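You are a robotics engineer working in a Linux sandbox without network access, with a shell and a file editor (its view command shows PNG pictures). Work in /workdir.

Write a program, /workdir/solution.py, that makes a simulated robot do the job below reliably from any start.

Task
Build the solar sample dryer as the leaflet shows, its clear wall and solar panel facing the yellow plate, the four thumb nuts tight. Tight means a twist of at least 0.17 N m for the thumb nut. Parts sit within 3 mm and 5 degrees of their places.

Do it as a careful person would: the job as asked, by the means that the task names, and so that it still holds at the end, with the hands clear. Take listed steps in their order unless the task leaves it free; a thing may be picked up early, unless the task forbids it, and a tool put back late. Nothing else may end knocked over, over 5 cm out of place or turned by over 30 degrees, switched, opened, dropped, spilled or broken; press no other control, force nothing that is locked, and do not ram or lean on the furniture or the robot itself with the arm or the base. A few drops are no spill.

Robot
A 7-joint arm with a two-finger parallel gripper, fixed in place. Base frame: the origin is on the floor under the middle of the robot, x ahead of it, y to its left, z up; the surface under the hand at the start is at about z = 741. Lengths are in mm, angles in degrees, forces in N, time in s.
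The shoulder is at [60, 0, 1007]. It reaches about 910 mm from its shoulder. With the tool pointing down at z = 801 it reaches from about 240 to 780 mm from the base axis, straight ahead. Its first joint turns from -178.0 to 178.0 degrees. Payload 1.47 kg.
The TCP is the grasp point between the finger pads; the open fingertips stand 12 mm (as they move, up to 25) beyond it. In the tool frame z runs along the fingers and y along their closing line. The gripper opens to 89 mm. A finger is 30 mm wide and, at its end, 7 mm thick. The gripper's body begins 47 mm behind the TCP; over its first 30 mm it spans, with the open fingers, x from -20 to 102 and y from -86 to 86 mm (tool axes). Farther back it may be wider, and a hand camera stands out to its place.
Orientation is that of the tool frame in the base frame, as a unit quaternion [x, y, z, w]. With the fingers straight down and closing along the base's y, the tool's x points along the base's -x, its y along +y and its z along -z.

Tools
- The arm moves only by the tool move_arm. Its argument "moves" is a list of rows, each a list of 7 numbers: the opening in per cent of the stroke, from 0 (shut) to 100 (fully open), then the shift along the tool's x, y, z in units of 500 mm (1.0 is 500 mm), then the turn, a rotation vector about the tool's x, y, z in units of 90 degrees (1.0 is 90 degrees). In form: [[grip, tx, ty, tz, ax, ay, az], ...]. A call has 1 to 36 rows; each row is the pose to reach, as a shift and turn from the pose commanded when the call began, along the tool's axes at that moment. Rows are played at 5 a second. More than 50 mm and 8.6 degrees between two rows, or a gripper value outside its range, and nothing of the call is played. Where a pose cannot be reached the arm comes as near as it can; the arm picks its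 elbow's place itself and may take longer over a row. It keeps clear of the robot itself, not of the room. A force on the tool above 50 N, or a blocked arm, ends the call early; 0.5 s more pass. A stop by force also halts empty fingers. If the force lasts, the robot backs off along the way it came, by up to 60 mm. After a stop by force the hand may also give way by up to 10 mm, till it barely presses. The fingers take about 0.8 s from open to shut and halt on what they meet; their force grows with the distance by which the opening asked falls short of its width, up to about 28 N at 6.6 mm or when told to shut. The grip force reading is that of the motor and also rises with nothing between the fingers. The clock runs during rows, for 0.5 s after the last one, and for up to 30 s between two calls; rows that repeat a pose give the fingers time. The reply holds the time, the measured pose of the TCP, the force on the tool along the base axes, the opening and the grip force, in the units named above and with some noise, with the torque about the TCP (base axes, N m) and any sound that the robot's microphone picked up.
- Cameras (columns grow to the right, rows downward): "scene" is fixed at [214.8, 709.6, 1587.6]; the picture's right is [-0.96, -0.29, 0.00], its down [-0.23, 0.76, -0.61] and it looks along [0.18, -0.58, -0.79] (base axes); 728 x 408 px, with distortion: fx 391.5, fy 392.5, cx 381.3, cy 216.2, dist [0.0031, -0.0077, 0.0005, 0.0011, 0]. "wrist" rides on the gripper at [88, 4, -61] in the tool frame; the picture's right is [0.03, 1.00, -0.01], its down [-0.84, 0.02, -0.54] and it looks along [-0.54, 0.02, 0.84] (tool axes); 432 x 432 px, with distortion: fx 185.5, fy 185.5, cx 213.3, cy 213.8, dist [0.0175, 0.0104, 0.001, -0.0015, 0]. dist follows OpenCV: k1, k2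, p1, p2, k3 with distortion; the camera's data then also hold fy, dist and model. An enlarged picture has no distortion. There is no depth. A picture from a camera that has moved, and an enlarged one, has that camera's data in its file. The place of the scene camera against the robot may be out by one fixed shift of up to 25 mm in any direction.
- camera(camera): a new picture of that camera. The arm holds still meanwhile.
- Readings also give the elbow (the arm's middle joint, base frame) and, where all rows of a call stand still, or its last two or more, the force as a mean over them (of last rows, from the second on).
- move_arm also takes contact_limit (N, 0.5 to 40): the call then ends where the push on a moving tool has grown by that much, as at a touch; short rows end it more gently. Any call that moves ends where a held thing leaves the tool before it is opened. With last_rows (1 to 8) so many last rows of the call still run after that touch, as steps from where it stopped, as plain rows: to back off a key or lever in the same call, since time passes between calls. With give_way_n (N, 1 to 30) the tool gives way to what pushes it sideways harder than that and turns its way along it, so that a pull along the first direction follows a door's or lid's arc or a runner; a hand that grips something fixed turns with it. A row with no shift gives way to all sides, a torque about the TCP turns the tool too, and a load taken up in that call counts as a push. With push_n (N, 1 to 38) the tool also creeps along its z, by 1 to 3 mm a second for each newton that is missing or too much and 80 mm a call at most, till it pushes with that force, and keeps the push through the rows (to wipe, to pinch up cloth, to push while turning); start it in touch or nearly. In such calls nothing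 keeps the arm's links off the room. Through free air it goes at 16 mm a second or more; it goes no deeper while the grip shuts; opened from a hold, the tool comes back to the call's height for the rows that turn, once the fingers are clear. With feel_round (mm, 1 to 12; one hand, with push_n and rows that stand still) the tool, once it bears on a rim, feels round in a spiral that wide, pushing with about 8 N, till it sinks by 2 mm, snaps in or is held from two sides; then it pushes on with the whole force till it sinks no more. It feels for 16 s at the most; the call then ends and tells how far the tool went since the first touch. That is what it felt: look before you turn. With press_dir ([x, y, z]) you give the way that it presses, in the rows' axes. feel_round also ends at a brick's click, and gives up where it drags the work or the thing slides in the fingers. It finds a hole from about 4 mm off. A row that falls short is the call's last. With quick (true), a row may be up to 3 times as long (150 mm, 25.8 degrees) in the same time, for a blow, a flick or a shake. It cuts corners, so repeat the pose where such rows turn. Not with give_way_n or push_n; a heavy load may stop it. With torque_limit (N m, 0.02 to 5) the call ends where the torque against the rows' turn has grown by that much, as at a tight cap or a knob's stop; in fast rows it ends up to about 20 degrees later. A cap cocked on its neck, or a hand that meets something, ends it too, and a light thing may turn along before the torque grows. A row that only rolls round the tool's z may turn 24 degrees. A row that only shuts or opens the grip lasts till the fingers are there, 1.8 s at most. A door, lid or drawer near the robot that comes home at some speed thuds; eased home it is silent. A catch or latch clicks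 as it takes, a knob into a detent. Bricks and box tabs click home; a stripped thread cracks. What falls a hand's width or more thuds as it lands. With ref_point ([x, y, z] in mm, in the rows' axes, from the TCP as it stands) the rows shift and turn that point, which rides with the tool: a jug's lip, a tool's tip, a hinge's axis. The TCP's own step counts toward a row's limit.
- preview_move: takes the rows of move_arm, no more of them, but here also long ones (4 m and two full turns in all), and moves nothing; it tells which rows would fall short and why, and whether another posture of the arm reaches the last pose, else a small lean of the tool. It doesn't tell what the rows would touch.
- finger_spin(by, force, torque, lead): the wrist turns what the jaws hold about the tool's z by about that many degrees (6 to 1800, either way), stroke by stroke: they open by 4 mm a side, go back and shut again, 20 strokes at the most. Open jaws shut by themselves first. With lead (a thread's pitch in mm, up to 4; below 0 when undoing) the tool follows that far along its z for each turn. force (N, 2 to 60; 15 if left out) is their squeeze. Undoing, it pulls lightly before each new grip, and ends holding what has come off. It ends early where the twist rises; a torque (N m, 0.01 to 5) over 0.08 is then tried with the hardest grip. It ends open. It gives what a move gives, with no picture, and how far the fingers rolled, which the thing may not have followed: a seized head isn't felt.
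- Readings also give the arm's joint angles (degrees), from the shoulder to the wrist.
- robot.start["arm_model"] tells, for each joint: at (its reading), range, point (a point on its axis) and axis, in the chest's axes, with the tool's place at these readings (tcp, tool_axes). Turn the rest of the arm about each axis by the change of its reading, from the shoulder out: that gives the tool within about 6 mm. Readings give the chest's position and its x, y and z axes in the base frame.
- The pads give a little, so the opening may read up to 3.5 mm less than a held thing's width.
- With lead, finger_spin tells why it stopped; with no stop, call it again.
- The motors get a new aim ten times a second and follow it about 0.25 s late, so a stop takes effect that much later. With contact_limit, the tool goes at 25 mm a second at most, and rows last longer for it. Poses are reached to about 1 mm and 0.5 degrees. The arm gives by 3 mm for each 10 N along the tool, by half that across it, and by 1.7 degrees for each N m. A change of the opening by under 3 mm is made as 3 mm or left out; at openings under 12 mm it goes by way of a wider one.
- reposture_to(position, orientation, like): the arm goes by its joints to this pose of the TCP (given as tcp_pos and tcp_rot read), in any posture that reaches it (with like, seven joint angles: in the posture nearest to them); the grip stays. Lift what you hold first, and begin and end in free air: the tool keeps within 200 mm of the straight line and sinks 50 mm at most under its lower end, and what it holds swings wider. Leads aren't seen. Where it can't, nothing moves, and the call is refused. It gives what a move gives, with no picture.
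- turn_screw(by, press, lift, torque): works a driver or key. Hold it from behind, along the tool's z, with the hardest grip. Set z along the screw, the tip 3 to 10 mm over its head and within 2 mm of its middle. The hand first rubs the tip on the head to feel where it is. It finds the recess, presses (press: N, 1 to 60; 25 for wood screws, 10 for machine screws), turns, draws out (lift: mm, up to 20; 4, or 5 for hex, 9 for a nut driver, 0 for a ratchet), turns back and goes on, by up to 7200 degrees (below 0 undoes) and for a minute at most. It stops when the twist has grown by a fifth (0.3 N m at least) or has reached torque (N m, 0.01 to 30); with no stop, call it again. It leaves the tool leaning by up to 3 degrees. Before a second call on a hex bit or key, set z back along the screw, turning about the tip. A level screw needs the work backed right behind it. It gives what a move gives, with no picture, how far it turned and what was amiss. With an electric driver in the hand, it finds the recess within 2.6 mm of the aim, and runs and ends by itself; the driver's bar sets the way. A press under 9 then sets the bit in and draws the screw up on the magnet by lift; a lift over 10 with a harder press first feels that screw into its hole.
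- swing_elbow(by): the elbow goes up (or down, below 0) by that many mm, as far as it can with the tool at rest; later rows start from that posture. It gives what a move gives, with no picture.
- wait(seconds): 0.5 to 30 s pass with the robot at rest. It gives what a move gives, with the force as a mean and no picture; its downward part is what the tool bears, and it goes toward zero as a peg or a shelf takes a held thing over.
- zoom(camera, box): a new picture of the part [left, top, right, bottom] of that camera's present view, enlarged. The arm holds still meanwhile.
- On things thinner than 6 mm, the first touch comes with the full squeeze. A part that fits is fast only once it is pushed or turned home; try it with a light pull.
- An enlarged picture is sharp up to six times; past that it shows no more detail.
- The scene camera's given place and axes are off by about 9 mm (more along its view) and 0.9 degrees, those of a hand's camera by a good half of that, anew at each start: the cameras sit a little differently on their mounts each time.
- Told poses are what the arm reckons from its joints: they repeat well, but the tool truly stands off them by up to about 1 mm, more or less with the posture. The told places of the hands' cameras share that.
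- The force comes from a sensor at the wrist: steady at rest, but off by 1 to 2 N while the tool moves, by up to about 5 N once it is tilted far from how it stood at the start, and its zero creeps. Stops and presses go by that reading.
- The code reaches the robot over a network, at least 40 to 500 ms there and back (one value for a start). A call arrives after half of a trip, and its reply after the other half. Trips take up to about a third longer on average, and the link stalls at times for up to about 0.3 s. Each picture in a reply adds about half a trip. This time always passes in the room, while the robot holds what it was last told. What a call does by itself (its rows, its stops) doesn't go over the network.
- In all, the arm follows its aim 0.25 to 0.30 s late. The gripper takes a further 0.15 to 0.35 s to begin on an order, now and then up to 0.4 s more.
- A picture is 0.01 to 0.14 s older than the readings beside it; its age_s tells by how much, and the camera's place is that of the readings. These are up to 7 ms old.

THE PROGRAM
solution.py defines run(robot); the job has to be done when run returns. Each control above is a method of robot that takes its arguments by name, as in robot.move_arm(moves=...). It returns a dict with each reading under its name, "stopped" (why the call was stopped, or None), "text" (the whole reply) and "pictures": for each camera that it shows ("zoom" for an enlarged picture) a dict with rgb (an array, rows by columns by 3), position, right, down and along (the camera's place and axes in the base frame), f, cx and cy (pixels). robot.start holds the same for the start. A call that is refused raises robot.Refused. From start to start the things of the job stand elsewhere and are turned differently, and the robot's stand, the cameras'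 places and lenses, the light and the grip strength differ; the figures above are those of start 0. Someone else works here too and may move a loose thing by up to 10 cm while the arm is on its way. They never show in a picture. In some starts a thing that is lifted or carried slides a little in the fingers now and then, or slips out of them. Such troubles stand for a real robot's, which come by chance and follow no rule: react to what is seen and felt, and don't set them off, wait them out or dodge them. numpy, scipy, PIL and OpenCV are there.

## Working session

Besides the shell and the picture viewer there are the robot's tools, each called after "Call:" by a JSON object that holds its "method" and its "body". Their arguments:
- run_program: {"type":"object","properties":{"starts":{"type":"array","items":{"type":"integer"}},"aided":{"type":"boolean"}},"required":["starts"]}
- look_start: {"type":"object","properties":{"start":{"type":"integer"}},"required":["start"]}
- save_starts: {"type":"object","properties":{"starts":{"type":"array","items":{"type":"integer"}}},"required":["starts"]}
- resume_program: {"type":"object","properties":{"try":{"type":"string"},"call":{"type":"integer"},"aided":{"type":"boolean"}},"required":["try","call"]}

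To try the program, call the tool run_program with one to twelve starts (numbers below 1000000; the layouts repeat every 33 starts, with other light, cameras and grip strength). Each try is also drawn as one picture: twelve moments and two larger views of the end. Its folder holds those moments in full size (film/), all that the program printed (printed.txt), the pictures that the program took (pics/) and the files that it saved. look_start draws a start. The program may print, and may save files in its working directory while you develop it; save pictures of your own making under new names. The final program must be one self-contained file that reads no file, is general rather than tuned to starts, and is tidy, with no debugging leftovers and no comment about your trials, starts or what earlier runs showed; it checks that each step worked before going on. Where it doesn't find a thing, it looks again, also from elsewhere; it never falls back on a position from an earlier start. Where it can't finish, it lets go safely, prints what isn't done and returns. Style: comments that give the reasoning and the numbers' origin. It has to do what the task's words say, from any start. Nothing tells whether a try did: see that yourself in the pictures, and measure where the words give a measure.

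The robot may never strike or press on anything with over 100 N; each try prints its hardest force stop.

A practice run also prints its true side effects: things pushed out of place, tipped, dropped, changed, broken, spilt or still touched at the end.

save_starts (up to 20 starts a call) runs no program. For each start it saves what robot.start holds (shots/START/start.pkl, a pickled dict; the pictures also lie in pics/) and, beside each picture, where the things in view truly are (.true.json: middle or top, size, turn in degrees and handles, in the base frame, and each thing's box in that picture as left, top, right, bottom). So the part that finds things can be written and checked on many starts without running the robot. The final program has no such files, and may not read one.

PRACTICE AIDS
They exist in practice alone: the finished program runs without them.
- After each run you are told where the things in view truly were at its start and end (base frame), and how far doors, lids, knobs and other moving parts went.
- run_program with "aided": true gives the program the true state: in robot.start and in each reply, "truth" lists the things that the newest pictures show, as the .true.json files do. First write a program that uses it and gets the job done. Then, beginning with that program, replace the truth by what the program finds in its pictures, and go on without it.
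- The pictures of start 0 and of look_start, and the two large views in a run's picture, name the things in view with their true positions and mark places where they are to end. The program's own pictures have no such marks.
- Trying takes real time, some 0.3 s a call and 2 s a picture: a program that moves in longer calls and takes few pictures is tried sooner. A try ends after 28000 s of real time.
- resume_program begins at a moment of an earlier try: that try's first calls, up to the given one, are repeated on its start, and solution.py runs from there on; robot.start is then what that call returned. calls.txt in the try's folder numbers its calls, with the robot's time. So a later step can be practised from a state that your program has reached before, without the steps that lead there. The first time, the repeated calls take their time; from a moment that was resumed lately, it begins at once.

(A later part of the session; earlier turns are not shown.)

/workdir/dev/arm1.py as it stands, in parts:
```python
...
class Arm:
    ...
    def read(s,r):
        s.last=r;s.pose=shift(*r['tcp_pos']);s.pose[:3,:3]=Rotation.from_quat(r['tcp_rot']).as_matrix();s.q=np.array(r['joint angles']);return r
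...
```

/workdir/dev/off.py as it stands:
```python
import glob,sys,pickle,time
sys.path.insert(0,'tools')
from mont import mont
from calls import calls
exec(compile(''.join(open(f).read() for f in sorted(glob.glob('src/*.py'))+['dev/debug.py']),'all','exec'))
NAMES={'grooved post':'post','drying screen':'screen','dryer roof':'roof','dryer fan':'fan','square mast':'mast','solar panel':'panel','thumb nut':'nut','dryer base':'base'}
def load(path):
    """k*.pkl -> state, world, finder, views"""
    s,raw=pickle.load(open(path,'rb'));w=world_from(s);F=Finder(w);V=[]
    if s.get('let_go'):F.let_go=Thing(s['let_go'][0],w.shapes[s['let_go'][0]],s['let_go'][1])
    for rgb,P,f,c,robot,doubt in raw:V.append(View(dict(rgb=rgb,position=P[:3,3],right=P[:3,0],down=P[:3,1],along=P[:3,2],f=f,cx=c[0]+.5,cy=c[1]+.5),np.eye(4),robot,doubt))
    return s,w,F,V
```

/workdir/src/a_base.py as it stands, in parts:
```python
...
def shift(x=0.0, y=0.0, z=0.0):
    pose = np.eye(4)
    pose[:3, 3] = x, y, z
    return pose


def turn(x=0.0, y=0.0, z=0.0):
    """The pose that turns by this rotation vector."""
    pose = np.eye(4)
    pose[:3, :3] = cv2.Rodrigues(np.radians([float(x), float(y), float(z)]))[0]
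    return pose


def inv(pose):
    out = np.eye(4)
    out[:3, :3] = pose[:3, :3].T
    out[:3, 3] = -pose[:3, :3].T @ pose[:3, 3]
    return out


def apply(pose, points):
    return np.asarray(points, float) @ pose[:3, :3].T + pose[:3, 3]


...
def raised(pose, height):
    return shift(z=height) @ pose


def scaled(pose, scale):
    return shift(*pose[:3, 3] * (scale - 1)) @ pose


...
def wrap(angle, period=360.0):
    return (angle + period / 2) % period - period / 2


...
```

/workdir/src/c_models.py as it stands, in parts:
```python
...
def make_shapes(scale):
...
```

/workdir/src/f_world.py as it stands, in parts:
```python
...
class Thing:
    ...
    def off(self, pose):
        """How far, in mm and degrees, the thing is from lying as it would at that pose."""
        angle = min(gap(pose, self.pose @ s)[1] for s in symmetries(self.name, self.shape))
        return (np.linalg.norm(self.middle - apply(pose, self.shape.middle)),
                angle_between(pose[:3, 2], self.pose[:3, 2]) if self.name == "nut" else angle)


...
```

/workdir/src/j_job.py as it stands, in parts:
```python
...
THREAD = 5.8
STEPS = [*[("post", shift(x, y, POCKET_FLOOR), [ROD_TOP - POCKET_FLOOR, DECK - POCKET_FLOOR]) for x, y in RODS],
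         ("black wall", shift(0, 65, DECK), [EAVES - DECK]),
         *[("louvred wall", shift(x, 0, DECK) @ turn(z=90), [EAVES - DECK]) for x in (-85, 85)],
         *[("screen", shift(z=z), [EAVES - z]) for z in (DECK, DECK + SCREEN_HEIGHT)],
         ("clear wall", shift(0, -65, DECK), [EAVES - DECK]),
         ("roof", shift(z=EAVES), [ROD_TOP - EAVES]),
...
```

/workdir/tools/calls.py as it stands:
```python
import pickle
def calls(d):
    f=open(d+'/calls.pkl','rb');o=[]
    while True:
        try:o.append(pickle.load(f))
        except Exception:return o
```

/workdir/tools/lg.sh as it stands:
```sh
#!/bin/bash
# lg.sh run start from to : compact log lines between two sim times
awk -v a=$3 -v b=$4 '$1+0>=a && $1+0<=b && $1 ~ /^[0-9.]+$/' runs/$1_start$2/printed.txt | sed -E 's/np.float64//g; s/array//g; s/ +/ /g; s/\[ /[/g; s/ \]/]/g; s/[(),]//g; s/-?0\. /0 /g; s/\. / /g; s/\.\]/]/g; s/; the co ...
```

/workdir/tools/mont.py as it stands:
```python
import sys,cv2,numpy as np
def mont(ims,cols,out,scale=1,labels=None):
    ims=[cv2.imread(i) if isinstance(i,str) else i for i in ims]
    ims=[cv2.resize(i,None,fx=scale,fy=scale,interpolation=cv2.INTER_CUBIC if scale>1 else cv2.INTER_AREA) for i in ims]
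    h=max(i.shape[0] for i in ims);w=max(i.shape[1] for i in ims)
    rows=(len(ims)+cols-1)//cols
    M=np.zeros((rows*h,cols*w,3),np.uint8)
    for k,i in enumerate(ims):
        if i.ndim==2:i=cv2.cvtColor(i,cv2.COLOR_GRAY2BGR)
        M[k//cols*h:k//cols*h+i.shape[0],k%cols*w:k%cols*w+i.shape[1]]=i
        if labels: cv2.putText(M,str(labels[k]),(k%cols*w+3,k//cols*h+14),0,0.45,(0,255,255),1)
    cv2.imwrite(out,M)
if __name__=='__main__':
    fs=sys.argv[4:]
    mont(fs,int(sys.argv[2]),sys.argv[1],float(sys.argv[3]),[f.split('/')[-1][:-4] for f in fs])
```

```bash
cd /workdir && grep -h -B3 " met " runs/024_start*/printed.txt | grep -E "met \[|plan" | sed -E 's/np.float64//g; s/array//g; s/ +/ /g' | cut -c1-230
```

```text
1159.9 plan nut [(0, 15, (0.6), ([ 34., 390., 773., 9., 4., 112.])), (18, 15, (0.1), ([ 43., 459., 889., -0., -10., -1.]))]
1176.7 met [ -6.21 -1.44 -35.98 0.22 -0.25 -0.25] [-1.2 0.1 0.6] stopped in row 1: the force on the tool changed by as much as was asked; the commanded pose now lies on the row's line, as far along as the tool got
1876.5 plan panel [(0, 179, (6.5), ([ 23., 712., 806., -48., 6., -127.])), (365, 179, (4.4), ([ 69., 586., 798., 59., -0., -5.])), (365, 17, (0.4), ([ 73., 609., 791., -16., -11., 50.])), (9, 17, (0.7), ([ 25., 605., 958., -21., 1
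1921.1 met [-10.16 0.16 -10.36 0.04 -0.03 -0.17] [-4. 0. -0.1] stopped in row 2: the force on the tool changed by as much as was asked; the commanded pose now lies on the row's line, as far along as the tool got
1942.8 plan panel [(0, 165, (8.7), ([ 23., 712., 806., -49., 6., 54.])), (360, 165, (4.4), ([ 75., 619., 798., -54., 24., -29.])), (360, 1, (0.5), ([ 71., 617., 790., 22., -9., 17.])), (9, 1, (0.7), ([ 24., 606., 957., -10., 20., 
1971.7 met [ 2.03 0.18 -2.23 0.19 0.21 0.07] [-3.7 -0.3 0. ] stopped in row 2: the force on the tool changed by as much as was asked; the commanded pose now lies on the row's line, as far along as the tool got
 666.9 plan nut [(0, 4, (1.1), ([ -5., 298., 775., -15., 13., -132.])), (12, 4, (0.4), ([ -7., 490., 896., -0., -20., -1.]))]
 685.1 met [-15.73 0.43 -41.89 0.02 0.11 0.14] [-0.4 0.3 0.4] stopped in row 2: the force on the tool changed by as much as was asked; the commanded pose now lies on the row's line, as far along as the tool got
1928.6 plan panel [(0, 192, (2.9), ([ -3., 781., 773., 12., 20., -31.])), (136, 192, (2.3), ([ 1., 476., 778., 20., 12., -59.])), (136, 132, (4.3), ([ 3., 522., 776., -9., -18., 35.])), (16, 132, (4.7), ([ 33., 600., 956., 24., 45
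1953.2 met [ 15.32 0.5 -31.52 0.01 0.38 -0.55] [-0.4 0.3 0.4] stopped in row 2: the force on the tool changed by as much as was asked; the commanded pose now lies on the row's line, as far along as the tool got
1972.8 plan panel [(0, 204, (3.4), ([ -3., 784., 773., 12., 20., 149.])), (226, 204, (2.0), ([ 62., 481., 778., 12., -19., 32.])), (226, 132, (4.3), ([ 68., 468., 776., -18., 7., -51.])), (17, 132, (4.7), ([ 33., 600., 956., 24., 
1993.0 met [-16.2 0.44 -31.99 0.04 -0.42 -0.22] [-0.5 0. 0.3] stopped in row 2: the force on the tool changed by as much as was asked; the commanded pose now lies on the row's line, as far along as the tool got
 788.8 plan nut [(0, 4, (0.6), ([ 37., 397., 765., -17., 10., -119.])), (15, 4, (0.5), ([ 48., 607., 883., 19., -6., 73.]))]
 804.1 met [-12.06 0.73 -36.28 -0.03 0.15 0.37] [-2.3 -1.5 3.4] stopped in row 1: the force on the tool changed by as much as was asked; the commanded pose now lies on the row's line, as far along as the tool got
```

```bash
cd /workdir && tools/lg.sh 024 8 1850 2130 260; ls runs/024_start8/d*.jpg | tail -24 | xargs -n1 basename | tr '\n' ' '
```

```text
1852.7 hold [0.3 0 -0.2 0.1 0.6 0] 0.82 0.82
1859.1 down [-0.2 0.6 0.4 0.2 0 0.4] [0.4 1.2 0.5]
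1868.5 host [-0.1 0.3 -0.1 -0] [0.74 1.64]
1868.5 placed [0.76 1.51 0.64 97.32]
1868.5 sits mast [-0.1 -0.1 0.3 0.2 0 0.2] 0.44 0.33
1868.5 STEP panel
1868.5 plan panel [2 192 2.9 [-3 780 773 11 20 -28] 123 192 2.3 [1 476 778 20 12 -59] 123 132 4.3 [3 522 776 -9 -18 35] 3 132 4.7 [33 600 956 24 45 70]]
1893.5 look panel [0.5 -0.4 0.2 0 -1.1 0.5] [0.7]
1896.9 look panel [-0.2 -0.3 0.2 0 0 -0] [0.71 0.69]
1908.3 shoved panel [-0.6 0.5 0.4] None
1928.6 keep 2 round
1928.6 found panel [[863 -27 762] 67 [0.62 6]]
1928.6 plan panel [0 192 2.9 [-3 781 773 12 20 -31] 136 192 2.3 [1 476 778 20 12 -59] 136 132 4.3 [3 522 776 -9 -18 35] 16 132 4.7 [33 600 956 24 45 70]]
1946.4 look panel [0.4 -0.1 0.1 0 -0.3 0.1] [0.7]
1949.8 look panel [-0.2 -0.4 0.2 0 0.1 -0.1] [0.71 0.69]
1953.2 met [15.32 0.5 -31.52 0.01 0.38 -0.55] [-0.4 0.3 0.4] stopped in row 2: the force on the tool changed by as much as was asked; the commanded pose now lies on the row's line as far along as the tool got
1953.2 TROUBLE the fingers met something
1972.8 keep 3 round
1972.8 plan panel [0 204 3.4 [-3 784 773 12 20 149] 226 204 2.0 [62 481 778 12 -19 32] 226 132 4.3 [68 468 776 -18 7 -51] 17 132 4.7 [33 600 956 24 45 70]]
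1986.5 look panel [-0.1 0.4 0.6 0 0.1 -0.1] [0.82]
1989.8 look panel [0.1 0 -0.1 0 -0.1 0.1] [0.82 0.78]
1993.0 met [-16.2 0.44 -31.99 0.04 -0.42 -0.22] [-0.5 0 0.3] stopped in row 2: the force on the tool changed by as much as was asked; the commanded pose now lies on the row's line as far along as the tool got
1993.0 TROUBLE the fingers met something
2015.9 keep 4 round
2015.9 plan panel [15 123 5.9 [-1 774 778 -16 28 177] 17 123 5.3 [39 585 957 -24 50 -86]]
2024.4 look panel [0.1 -0.3 -0.2 0 -0.1 0] [0.66]
2028.0 look panel [-0.1 -0.2 0.2 0 0 -0] [0.66 0.71]
2040.8 shoved panel [-0.3 0.4 1.3] None
2060.5 keep 5 round
2060.5 found panel [[851 -41 762] 67 [0.6  5.95]]
2060.5 plan panel [0 123 5.7 [-1 765 777 -25 21 -162] 7 123 5.3 [39 585 957 -24 50 -86]]
2079.5 look panel [-0.2 -0.1 0.4 0 0 -0] [0.61]
2082.8 look panel [-0.5 -0.5 0 0 0.1 -0] [0.59 0.65]
2091.1 width 51.2 51.18 [-0.61 0 2.99]
2100.1 host [0 0.2 -0.1 -0] [0.71 1.31]
2104.6 hold [-1.4 -0.1 -0.2 0 -0.2 -0.1] 0.5 0.54
2104.6 pin [0.17 -0.28 0.02 -0.05 0.15 -0.97] 0.53
2111.1 down [-0.8 -0.3 0.6 -0.1 -0.1 0.2] [-1.2 1.1 0.7]
2120.5 host [0.6 0.3 -0.4 0] [0.58 1.33]
2120.5 placed [0.66 2 0.57 432.15]
2120.5 sits panel [-1.3 -1.2 1.3 0.4 0.1 0.4] 2.27 0.59
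d105_pick_mast.jpg d106_over_mast.jpg d107_over_mast.jpg d108_sits_mast.jpg d109_sits_mast.jpg d110_pick_panel.jpg d111_round.jpg d112_round.jpg d113_pick_panel.jpg d114_round.jpg d115_round.jpg d116_pick_panel.jpg d117_round.jpg d118_round.jpg d119_pick_panel.jpg d120_round.jpg d121_round.jpg d122_pick_panel.jpg d123_over_panel.jpg d124_over_panel.jpg d125_pin.jpg d126_pin.jpg d127_sits_panel.jpg d128_sits_panel.jpg 
```

```bash
cd /workdir && d=runs/024_start8; python tools/mont.py v/a.jpg 4 0.4 $d/d110*.jpg $d/d113*.jpg $d/d116*.jpg $d/d127*.jpg;  tools/lg.sh 024 1 1150 1430 200
```

```text
1155.2 spin the twist at the wrist rose to the torque asked for 401.0 [0.02 -0.13 -0.01] []
1159.9 host [0.2 0.6 0.2 0.1] [0.58 0.99]
1159.9 placed [0.79 2 0.69 104.82]
1159.9 nut down [0.95 0.03]
1159.9 STEP nut
1159.9 plan nut [0 15 0.6 [34 390 773 9 4 112] 18 15 0.1 [43 459 889 0 -10 -1]]
1170.9 look nut [-0.8 -0.1 0.1 0 0 0] [0.77]
1174.0 look nut [-0.1 0 0 0 0 0] [0.74 0.74]
1176.7 met [-6.21 -1.44 -35.98 0.22 -0.25 -0.25] [-1.2 0.1 0.6] stopped in row 1: the force on the tool changed by as much as was asked; the commanded pose now lies on the row's line as far along as t
1176.7 TROUBLE the fingers met something
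1193.3 keep 3 round
1193.3 plan nut [0 2 0.8 [34 389 773 6 8 142] 18 2 0.1 [43 458 889 0 -10 -1]]
1206.6 look nut [-0.2 0.1 0 0 0 0] [0.77]
1209.5 look nut [0 -0.2 -0.1 0 0 0] [0.71 0.64]
1215.7 width 22.7 22.98 [-0.7 -0.03 0.23]
1224.9 host [0.7 -0.4 0.6 0] [0.61 0.87]
1227.8 hold [-0.8 0.1 0.5 0 -0.4 0] 0.77 0.72
1227.8 pin [-0.58 0.51 -0.02 -0.01 -0.16 -0] 0.41
1232.0 down [0.4 0.2 3 0.1 0.1 0.1] [-1.1 0.2 0.5]
1236.6 down [-0.5 0.1 -0.3 0.1 0.1 0.1] [-1.6 0.1 0.4]
1236.6 host [-0.3 0 -0.3 0] [0.62 0.66]
1239.6 hold [-0.1 0 0.1 0 -0.7 -0] 0.67 0.67
1246.9 host [0.2 0.1 0 -0] [0.55 0.67]
1246.9 placed [0.74 2 0.64 90.36]
1246.9 sits nut [-0.8 0.4 0 -0.4 0.4 60.2] 0.88 0.57
1314.0 spin None 1050.0 [0.06 -0.1 0] []
1374.2 spin None 900.0 [0 -0.09 0] []
1418.6 spin the twist at the wrist rose to the torque asked for 401.0 [0.05 -0.11 0] []
1423.9 host [-0.3 -0.1 0.1 -0.1] [0.57 0.81]
1423.9 placed [0.78 2 0.68 102.64]
1423.9 nut down [0.97 0.06]
1423.9 STEP nut
1423.9 plan nut [3 2 0.5 [34 659 773 -9 -4 -64] 13 2 0.1 [24 489 889 2 -10 9]]
1423.9 plan nut [1 2 0.7 [31 678 773 -10 1 -96] 13 2 0.1 [24 489 889 2 -10 9]]
1423.9 plan nut [2 2 0.7 [32 673 773 8 -6 55] 13 2 0.1 [24 489 889 2 -10 9]]
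1423.9 plan nut [10 2 0.9 [28 666 773 8 -6 51] 13 2 0.1 [24 489 889 2 -10 9]]
1423.9 plan nut [12 2 0.9 [29 677 773 8 -6 52] 13 2 0.1 [24 489 889 2 -10 9]]
1423.9 plan nut [11 1 0.4 [25 692 773 7 7 -42] 13 1 0.1 [24 484 889 -2 10 9]]
1423.9 plan nut [9 2 0.4 [24 658 773 10 -2 76] 13 2 0.1 [24 489 889 2 -10 9]]
1423.9 plan nut [6 16 1.4 [38 642 774 -17 -10 121] 13 16 0.4 [24 482 890 -3 20 9]]
1423.9 plan nut [4 2 2.7 [37 679 773 10 0 89] 13 2 0.1 [24 489 889 2 -10 9]]
1423.9 plan nut [5 18 4.1 [34 643 774 -25 -13 117] 13 18 0.9 [24 481 890 -18 22 40]]
1423.9 plan nut [8 19 6.2 [27 649 774 28 -5 80] 13 19 0.7 [24 494 890 5 -28 9]]
1423.9 TROUBLE the nut can't be got at
```

View /workdir/v/a.jpg

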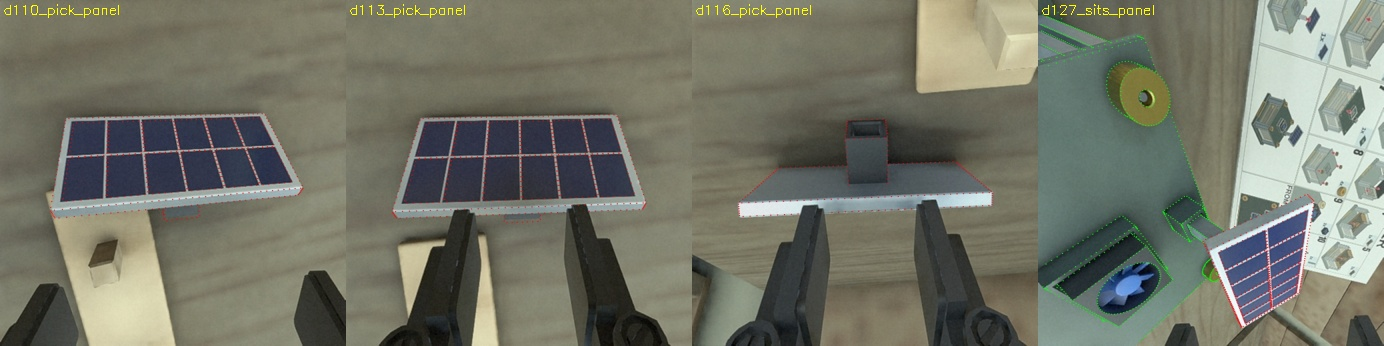

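```bash
cd /workdir && tools/lg.sh 024 12 1540 1890 170; echo; tools/lg.sh 024 14 1800 1920 170; echo;  tools/lg.sh 024 15 1640 2140 150 | grep -vE "look|keep"
```

```text
1540.9 hold [0.1 -0.2 -0.4 -0.2 0.1 0.1] 0.8 0.8
1545.8 down [0.2 -0.3 16.5 -0.3 -0.3 -0.2] [-0.8 0.1 -0.6]
1551.7 down [-0.2 -0.3 0 0 0.1 -0] [-0.7 -0.2 0.2]
1559.6 host [-0.2 -0.1 0 0] [0.75 1.43]
1559.6 placed [0.84 1.58 0.71 127.78]
1559.6 sits mast [0.5 0.2 0.1 0.1 -0.1 179.7] 0.57 0.36
1559.6 STEP panel
1559.6 plan panel [7 14 0.5 [-17 673 778 -22 4 16] 9 14 0.4 [1 429 941 -15 17 -24]]
1568.4 look panel [1.6 0.2 -0.1 0 0 0] [0.79]
1570.7 look panel [-0.1 -0.1 0.1 0 0 -0] [0.8 0.77]
1581.4 shoved panel [-0.8 0 -0.5] None
1596.9 keep 2 round
1596.9 found panel [[708 -203 756] 38 [0.69 6]]
1596.9 plan panel [0 15 1.0 [-16 681 778 -21 3 -159] 30 15 0.4 [1 433 941 -22 -2 -20]]
1621.7 look panel [0.4 -0.6 -0.1 -1.3 0.4 0.2] [0.76]
1624.4 look panel [-0.1 -0.6 0.2 -0.4 0 -0] [0.73 0.79]
1630.6 width 52.4 52.56 [-0.26 0.14 -0.25]
1639.1 host [0 0.2 0.1 -0] [0.72 1.6]
1642.6 hold [0 -0.2 0.1 0 0.2 0] 0.64 0.64
1642.6 pin [-0.19 0.47 0 0.57 0.35 -0.73] 0.59
1647.8 down [-0.4 1.7 3.1 0.3 0.2 0] [0.1 -1.1 -0.6]
1652.5 down [-0.2 1.9 2 0.3 0.3 0.1] [0.4 -2.3 0.3]
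1659.8 host [0 -0.1 0 0] [0.75 1.43]
1659.8 placed [0.03 1.74 0.03 -168.11]
1659.8 TROUBLE the panel does not show where it was let go
1676.6 keep 3 round
1676.6 forget panel [488.92 0.57 921.03] [0.03 4.98 0.03 -574.01]
1676.6 found panel [[535 -98 746] 163 [0.83 4.85]]
1676.6 plan panel [0 207 1.7 [-11 475 777 -4 5 36] 310 207 1.8 [-13 606 781 10 3 -73] 310 197 4.5 [-14 604 768 53 15 -74] 44 197 3.2 [-23 484 781 -17 -41 -23]]
1710.4 look panel [-0.1 -2.6 0.3 -3.4 0.3 0] [0.81]
1712.9 look panel [0 0.1 0 0 0 -0] [0.8 0.9]
1721.7 width 18.1 17.87 [-0.77 -0.18 -0.27]
1732.7 hold [0.1 -0.2 -0.2 0.1 -0.2 -0.1] 0.73 0.73
1736.9 down [-0.4 0.1 -0.5 0 -0.2 -0.3] [-0.7 -0.1 -0.2]
1742.4 plan panel [0 197 4.5 [-14 605 768 53 15 -74] 60 197 3.2 [-23 484 781 -17 -41 -23]]
1748.3 look panel [0 0.2 0.5 0 0.2 0.2] [0.92]
1750.6 look panel [0.1 1.5 -0.6 2.3 -0.1 -0] [0.91 0.9]
1756.5 width 18.1 17.87 [-1.14 -0.83 -0.51]
1766.3 hold [-1.3 -0.2 0.3 0.3 1.8 0.1] 0.56 0.56
1770.5 down [-0.1 -0.5 -1.1 -0.3 0.2 0.1] [-0.3 -0.3 -0.2]
1776.2 plan panel [0 204 1.6 [-23 474 785 4 9 -23] 146 204 2.1 [-14 538 767 -16 -16 -44] 146 117 4.3 [-19 531 763 13 11 41] 33 117 4.7 [3 455 934 -47 17 -20]]
1790.7 look panel [-8 -1.5 8.7 0.2 1.3 -0.4] [0.1]
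1790.7 TROUBLE the panel is not where it was seen
1805.0 keep 4 round
1805.0 found panel [[492 -187 751] 67 [0.62 5.92]]
1805.0 plan panel [0 119 3.9 [-27 472 766 17 10 61] 33 119 4.7 [3 456 934 -50 6 -15]]
1839.2 look panel [0.3 0 -0.6 -0.1 -0.3 0.1] [0.6]
1842.0 look panel [-0.3 -0.2 0.4 0 0.1 -0.1] [0.57 0.69]
1848.4 width 48.9 48.33 [-0.8 -0.12 2.33]
1858.0 host [0.2 0.3 0.1 0] [0.72 1.53]
1861.7 hold [-0.3 -0.2 0.3 -0.5 -0.3 -0.3] 0.6 0.6
1861.7 pin [-0.12 0.13 0.01 0.32 0.31 -0.61] 0.54
1867.5 down [-0.8 0.1 0.5 -0.1 0.1 -0.2] [-0.7 0.1 0.1]
1875.4 host [-0.1 -0.1 -0.1 0] [0.74 1.47]
1875.4 placed [0.62 1.53 0.52 287.12]
1875.4 sits panel [0.1 -1.1 1.2 0.4 0 1.2] 1.74 1.26

1808.7 host [-0.1 0.1 0.1 -0] [0.73 1.63]
1808.7 placed [0.69 1.5 0.58 81.39]
1808.7 sits mast [0 0.4 0.3 0.2 0.1 -0.1] 0.44 0.26
1808.7 STEP panel
1808.7 plan panel [0 0 0.4 [-16 677 776 19 7 19] 5 0 0.6 [30 503 937 -2 20 95]]
1821.3 look panel [-0.9 -0.7 -0.2 0 0 -0] [0.77]
1824.5 look panel [0 0 0 0 0 0] [0.78 0.75]
1831.1 width 52.0 51.98 [0.95 -0.11 -0.11]
1837.6 host [-0.7 0.2 -0.2 -0] [0.7 1.51]
1841.8 hold [0.4 0.3 0.1 -0.1 -0.1 0.2] 0.66 0.65
1841.8 pin [0.56 -0.27 -0.01 -1.23 -0.88 -0.31] 0.45
1846.7 down [0.4 1.3 18.1 0.1 -0.1 -0.3] [0.9 0.2 0.7]
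1851.8 down [0.1 0.9 17.9 0.1 -0.1 -0.3] [1 -0.5 1.1]
1856.8 down [0.3 0.9 18 0.1 -0.1 -0.3] [1.1 -0.1 0.4]
1863.1 down [0.1 0 1.6 0.1 -0.1 -0.3] [0.7 -0.7 0.4]
1872.0 host [0.3 0.1 0 0] [0.74 1.38]
1872.0 placed [0.39 1.86 0.34 212.79]
1872.0 sits panel [0 1.2 2.7 0.8 0 -0.4] 2.83 0.83
1872.0 TROUBLE the panel does not sit right
1900.0 keep 4 round
1900.0 sits panel [-0.7 -1.5 1.7 0.2 0.3 -0.1] 2.41 0.39

1642.0 host [-0.2 0.3 0.1 0] [0.71 1.57]
1646.4 hold [-0.4 -0.1 1.6 0 0.2 -0.1] 0.73 0.76
1651.6 down [0.4 -0.1 16.7 0.2 0 -0.2] [-0.5 -0.1 -0.3]
1657.5 down [0.6 0.1 -0.1 0.2 -0.2 -0.2] [-0.4 -0.2 -0.2]
1665.9 host [0.1 0.1 -0.2 0] [0.72 1.57]
1665.9 placed [0.77 1.52 0.64 96.7]
1665.9 sits mast [0 -0.1 0 -0.1 0 90.5] 0.14 0.53
1665.9 STEP panel
1665.9 plan panel [0 49 3.9 [-13 814 794 34 35 163] 9 49 3.0 [29 606 962 -47 12 -77]]
1688.9 width 54.4 54.21 [-0.87 0.19 -2.47]
1705.2 host [0.1 -0.8 0.2 -0] [0.68 1.43]
1710.3 hold [-15.4 0.4 17.8 -0.3 1.7 -0] 0.5 0.58
1710.3 pin [-0.32 0.03 0 -0.11 0.06 0.34] 0.5
1716.9 down [0.1 0.4 -3.9 -0.1 -0.1 -0] [-3.6 0.2 -0.8]
1725.0 host [-0.1 -0.2 -0.2 -0] [0.71 1.4]
1725.0 placed [0.02 1.45 0.02 -120.33]
1725.0 TROUBLE the panel does not show where it was let go
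1746.3 forget panel [620.07 247.18 930.43] [0.03 4.99 0.03 -561.6]
1746.3 found panel [[716 250 763] 50 [0.58 4.82]]
1746.3 plan panel [14 159 2.9 [22 702 807 -28 2 39] 270 159 4.9 [57 420 796 -62 -17 -3] 270 1 0.5 [51 405 790 23 -5 27] 16 1 0.7 [24 606 957 -10 20 92
1746.3 plan panel [15 159 2.9 [22 702 807 -28 2 39] 270 159 4.9 [57 420 796 -62 -17 -3] 270 1 0.5 [51 405 790 23 -5 27] 16 1 0.7 [24 606 957 -10 20 92
1796.2 shoved panel [1.3 -0.8 -1.9] None
1804.1 reposture [41.8 -12.5 -25.3 134.5 -12.4 25.3 9.3]
1820.0 found panel [[720 264 763] 49 [0.55 5.07]]
1820.0 plan panel [0 165 6.0 [23 712 806 -48 6 53] 360 165 4.4 [75 619 798 -54 24 -29] 360 1 0.5 [71 617 790 22 -9 17] 9 1 0.7 [24 606 957 -10 20 92]]
1858.5 TROUBLE the panel is not where it was seen
1876.5 found panel [[720 264 763] 49 [0.51 5.06]]
1876.5 plan panel [0 179 6.5 [23 712 806 -48 6 -127] 365 179 4.4 [69 586 798 59 0 -5] 365 17 0.4 [73 609 791 -16 -11 50] 9 17 0.7 [25 605 958 -21 19 -
1921.1 met [-10.16 0.16 -10.36 0.04 -0.03 -0.17] [-4 0 -0.1] stopped in row 2: the force on the tool changed by as much as was asked; the commanded po
1921.1 TROUBLE the fingers met something
1942.8 plan panel [0 165 8.7 [23 712 806 -49 6 54] 360 165 4.4 [75 619 798 -54 24 -29] 360 1 0.5 [71 617 790 22 -9 17] 9 1 0.7 [24 606 957 -10 20 92]]
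1971.7 met [2.03 0.18 -2.23 0.19 0.21 0.07] [-3.7 -0.3 0] stopped in row 2: the force on the tool changed by as much as was asked; the commanded pose 
1971.7 TROUBLE the fingers met something
1989.9 plan panel [0 179 7.2 [23 712 808 -48 7 -127] 365 179 4.4 [69 586 798 59 0 -5] 365 17 0.4 [73 609 791 -16 -11 50] 9 17 0.7 [25 605 958 -21 19 -
2038.5 width 6.7 5.82 [-3.81 0.05 -0.09]
2051.4 hold [-0.6 -0.4 -1.2 0.6 -1.9 0.5] 0.52 0.55
2054.1 stopped stopped in row 1: the held thing left the tool [11.8 0.3] [1.4 -1.8 0.4] 
2054.1 TROUBLE the panel slipped out
2056.7 reposture [10.3 50.6 57.4 87.8 18.7 70.8 -22.3]
2075.8 found panel [[205 589 768] 24 [0.61 6]]
2075.8 plan panel [0 17 0.4 [77 607 792 -15 -12 56] 20 17 0.7 [25 605 958 -21 19 -86]]
2104.4 width 54.4 54.21 [-1.84 0.21 -0.28]
2110.7 host [0 -0.3 -0.1 0] [0.69 1.59]
2115.0 hold [-0.9 -0.1 1.5 -0.2 -1.5 -0.1] 0.51 0.53
2115.0 pin [-0.23 -0.11 0 0 0 0.15] 0.48
2121.3 down [-0.2 0.4 0.9 -0.2 0 -0.2] [-2 0 -0.4]
2129.6 host [0 -0.1 0.1 -0] [0.71 1.47]
2129.6 placed [0.67 1.89 0.58 394.36]
2129.6 sits panel [-0.3 -1.1 0.4 0.2 0 0] 1.27 0.17
```

```bash
cd /workdir && cat > dev/final_err.py <<'E'
"""final_err.py RUN: true seat errors (base axes, mm) from the last checkpoint's truth (aided runs)."""
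exec(open('dev/off.py').read())
for d in sorted(glob.glob(f'runs/{sys.argv[1]}_start*')):
    s=pickle.load(open(d+'/checkpoints.pkl','rb'))[-1];T=s['truth'];b=[t for t in T if t['name']=='dryer base'][-1];sc=b['size'][0]/210
    B=shift(*b['centre'][:2],b['foot_top_z'][0])@turn(z=b['yaw']);S=make_shapes(sc);o=[]
    for n,p,_ in STEPS:
        m=apply(scaled(raised(p,-THREAD*(n=='nut')),sc),S[n].middle);c=[(apply(inv(B),t['centre'])-m,t) for t in T if NAMES.get(t['name'],t['name'])==n]
        if c:
            e,t=min(c,key=lambda e:np.linalg.norm(e[0]))
            if np.linalg.norm(e)<10 and (np.linalg.norm(e)>1.5 or n in('panel','mast')):o.append('%s%s t%.1f y%.1f'%(n,e.round(1),t['tilt'],wrap(t['yaw']-b['yaw'],90)))
    print(d[5:],'%.3f %.3f'%(sc,s['scale']),*o)
E
python dev/final_err.py 024; grep -H "sits panel" runs/0{18,24}_start*/printed.txt | sed -E 's/ +/ /g; s/.printed.txt//' ; python - <<'E'
import pickle
s=pickle.load(open('/workdir/runs/024_start14/checkpoints.pkl','rb'))[-1]
for t in s['truth']:
    if t['name'] in('solar panel','square mast','dryer base'):print({k:v for k,v in t.items() if k!='box'})
E
d=runs/024_start14; ls $d/d*.jpg | tail -9 | xargs python tools/mont.py v/a.jpg 3 0.36
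```

```text
024_start1 0.943 0.942 black wall[ 0.7 -1.2  0.8] t0.0 y0.0 louvred wall[-0.2 -2.1  0.8] t0.0 y-1.0
024_start12 0.938 0.940 louvred wall[ 1.  -1.3  0.1] t0.0 y0.0 mast[0.1 0.2 0.1] t0.0 y0.0
024_start13 0.976 0.975
024_start14 0.929 0.930 louvred wall[ 0.2  1.7 -0.3] t0.0 y0.0 mast[-1.5  0.2 -0.4] t0.0 y1.0 panel[-1.9 -0.7  0.8] t0.0 y0.0
024_start15 0.971 0.970 mast[ 0.5 -0.5 -0.1] t0.0 y0.0
024_start2 1.000 1.001 louvred wall[-1.4  1.6  0. ] t0.0 y0.0 mast[-2.3 -0.7  0.5] t0.0 y1.0
024_start3 0.933 0.933 post[-1.  -1.6 -0.2] t0.0 y0.0 mast[-1.1 -1.  -0.1] t0.0 y1.0
024_start5 0.924 0.924
024_start6 0.976 0.976 post[0.5 1.5 0. ] t0.0 y-1.0 louvred wall[ 0.6  1.6 -0.4] t0.0 y1.0 mast[-0.1 -0.   0.2] t0.0 y0.0
024_start7 0.948 0.947 post[-1.5 -0.  -0.1] t0.0 y0.0 louvred wall[-1.  -1.2 -0.5] t0.0 y0.0 mast[-0.8 -0.5 -0.4] t0.0 y0.0
024_start8 0.995 0.996 louvred wall[ 0.2 -2.   0.3] t0.0 y0.0 louvred wall[ 0.3 -1.6  0.3] t0.0 y0.0 mast[ 0.3 -0.3  0.2] t0.0 y0.0
024_start9 0.957 0.956 post[-0.4  1.6 -0.7] t0.0 y0.0 louvred wall[-0.9  1.2 -0.2] t0.0 y0.0 screen[-0.3  1.4 -0.6] t0.0 y0.0 roof[-0.3  1.4 -0.6] t0.0 y0.0 mast[-0.5  0.8 -0.8] t0.0 y0.0
runs/018_start0:1540.2 sits panel [-0.3 -1.2 0.7 0.2 -0.2 0.2] 1.52 0.38
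runs/018_start10:1882.6 sits panel [-0.2 -1.7 1.9 0.2 -0. 0.2] 2.62 0.3
runs/018_start11:1685.8 sits panel [-0.3 -1.4 1.1 0.1 -0.1 0.1] 1.81 0.18
runs/018_start4:1659.7 sits panel [-0.7 -0.8 1.2 0.1 0.1 0.6] 1.6 0.62
runs/024_start12:1875.4 sits panel [ 0.1 -1.1 1.2 0.4 -0. 1.2] 1.74 1.26
runs/024_start14:1872.0 sits panel [ 0. 1.2 2.7 0.8 -0. -0.4] 2.83 0.83
runs/024_start14:1900.0 sits panel [-0.7 -1.5 1.7 0.2 0.3 -0.1] 2.41 0.39
runs/024_start15:2129.6 sits panel [-0.3 -1.1 0.4 0.2 0. 0. ] 1.27 0.17
runs/024_start2:1680.5 sits panel [-0.5 -0.9 1.5 0.1 -0.4 -0.2] 1.9 0.44
runs/024_start3:1833.0 sits panel [-0.9 -1.2 1.7 0.3 0.7 0.4] 2.24 0.83
runs/024_start6:2123.9 sits panel [-0.1 -1.3 1.4 0. 0. 0. ] 1.96 0.05
runs/024_start7:2010.7 sits panel [-0.5 -1.4 0.8 -0.4 0.1 0.2] 1.6 0.42
runs/024_start8:2120.5 sits panel [-1.3 -1.2 1.3 0.4 0.1 0.4] 2.27 0.59
runs/024_start9:1603.9 sits panel [ 0.4 -1.2 1.4 -0. -0.1 0.6] 1.85 0.66
{'name': 'square mast', 'centre': [570.0, -204.0, 773.0], 'size': [11.0, 11.0, 70.0], 'yaw': -75.0, 'tilt': 0, 'foot_top_z': [738.0, 808.0]}
{'name': 'square mast', 'centre': [499.0, 255.0, 921.0], 'size': [11.0, 11.0, 70.0], 'yaw': -65.0, 'tilt': 0, 'foot_top_z': [886.0, 956.0]}
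{'name': 'solar panel', 'centre': [712.0, -184.0, 754.0], 'size': [102.0, 51.0, 42.0], 'yaw': -35.0, 'tilt': 0, 'foot_top_z': [733.0, 775.0]}
{'name': 'solar panel', 'centre': [499.0, 255.0, 958.0], 'size': [102.0, 51.0, 42.0], 'yaw': -65.0, 'tilt': 1, 'foot_top_z': [936.0, 979.0]}
{'name': 'dryer base', 'centre': [448.0, 230.0, 793.0], 'size': [195.0, 158.0, 120.0], 'yaw': -65.0, 'tilt': 0, 'foot_top_z': [733.0, 853.0]}
{'name': 'square mast', 'centre': [498.0, 255.0, 877.0], 'size': [11.0, 11.0, 70.0], 'yaw': -64.0, 'tilt': 0, 'foot_top_z': [843.0, 912.0]}
{'name': 'solar panel', 'centre': [497.0, 255.0, 916.0], 'size': [102.0, 51.0, 42.0], 'yaw': -65.0, 'tilt': 0, 'foot_top_z': [895.0, 937.0]}
```

View /workdir/v/a.jpg

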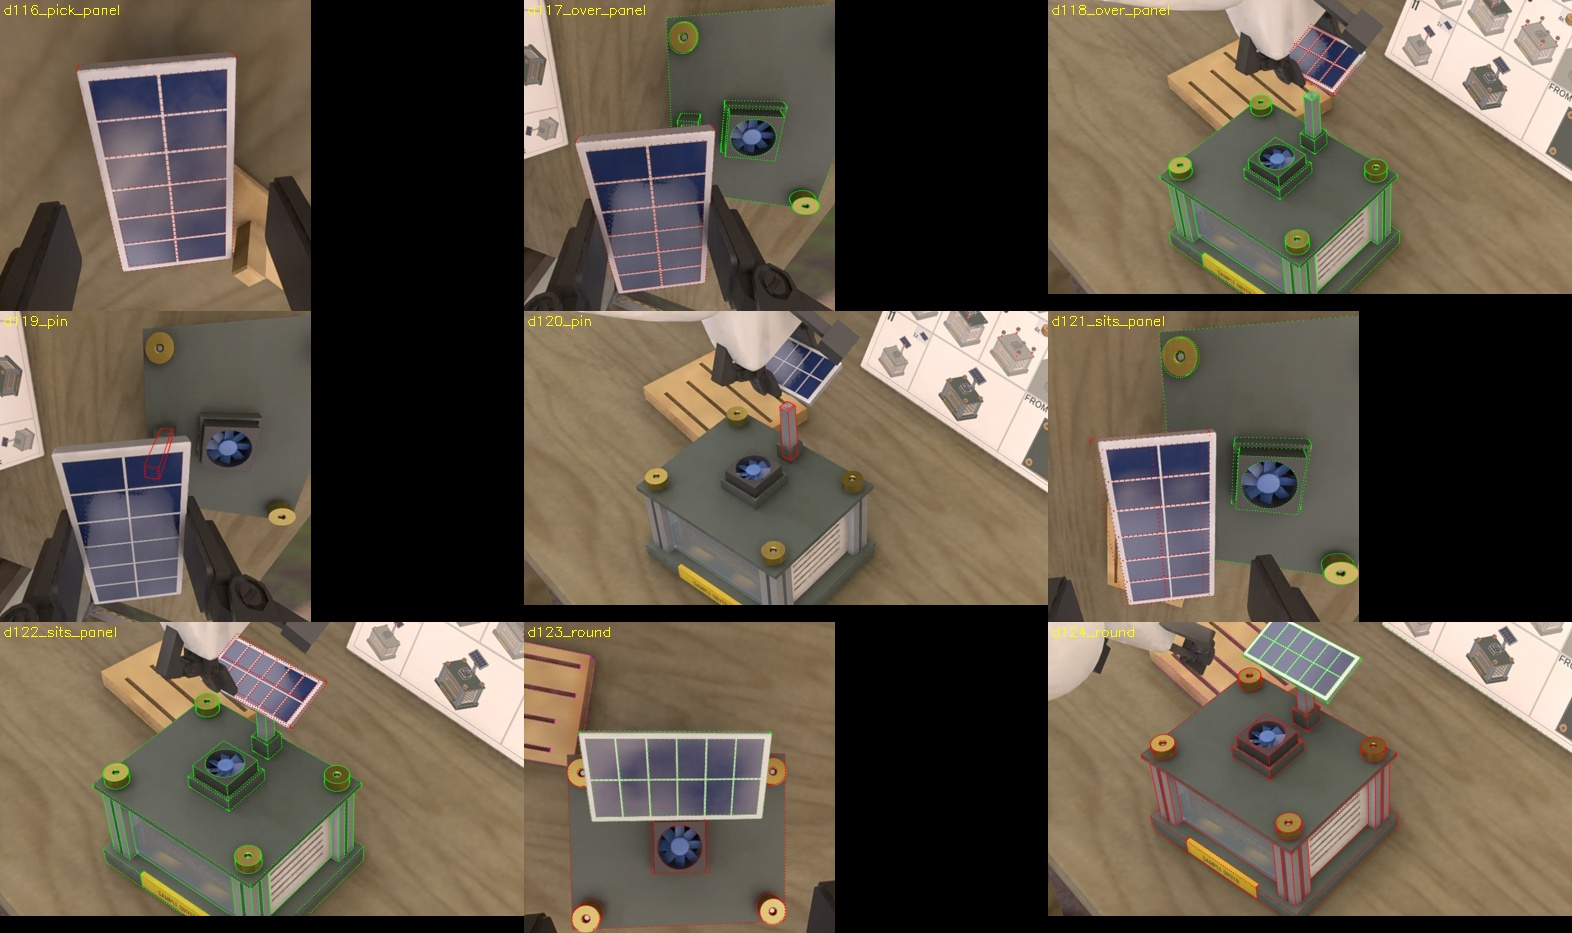

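```bash
cd /workdir && d=runs/024_start15; ls $d/d*.jpg | tail -34 | xargs -n1 basename | tr '\n' ' '; F=$(ls $d/d*panel.jpg | head -12); python tools/mont.py v/a.jpg 4 0.27 $F
```

```text
d110_pick_panel.jpg d111_over_panel.jpg d112_over_panel.jpg d113_pin.jpg d114_pin.jpg d115_sits_panel.jpg d116_sits_panel.jpg d117_round.jpg d118_round.jpg d119_pick_panel.jpg d120_round.jpg d121_round.jpg d122_gone_panel.jpg d123_gone_panel.jpg d124_round.jpg d125_round.jpg d126_pick_panel.jpg d127_round.jpg d128_round.jpg d129_pick_panel.jpg d130_round.jpg d131_round.jpg d132_pick_panel.jpg d133_over_panel.jpg d134_over_panel.jpg d135_round.jpg d136_round.jpg d137_pick_panel.jpg d138_over_panel.jpg d139_over_panel.jpg d140_pin.jpg d141_pin.jpg d142_sits_panel.jpg d143_sits_panel.jpg 
```

View /workdir/v/a.jpg

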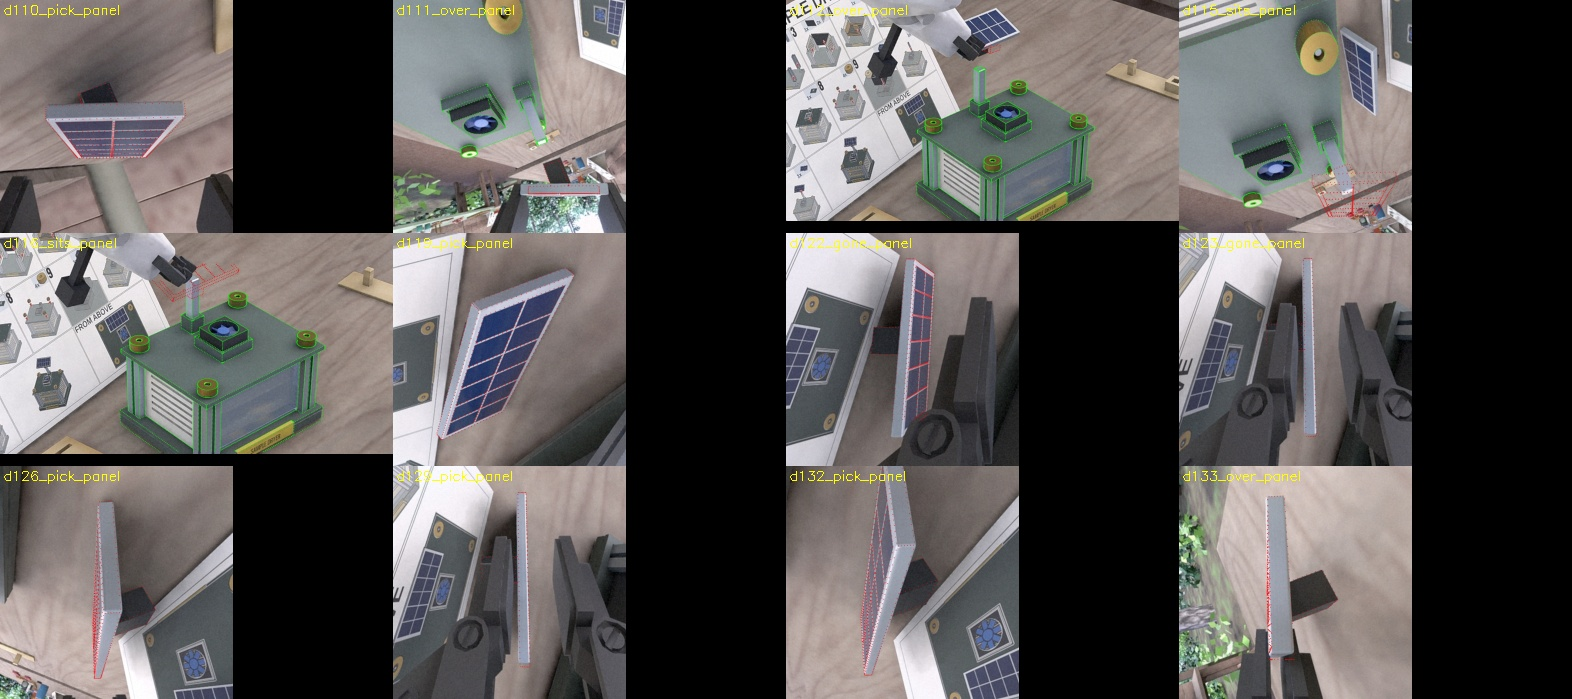

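```bash
cd /workdir && d=runs/024_start15; python - <<'E'
import cv2,numpy as np
d='/workdir/runs/024_start15/'
a=cv2.imread(d+'d111_over_panel.jpg')[500:,400:];b=cv2.imread(d+'d112_over_panel.jpg')[:364,450:1000];c=cv2.imread(d+'d132_pick_panel.jpg')[200:564,250:700]
cv2.imwrite('/workdir/v/a.jpg',np.hstack([a,b,c]))
E
```

```text
(no output)
```

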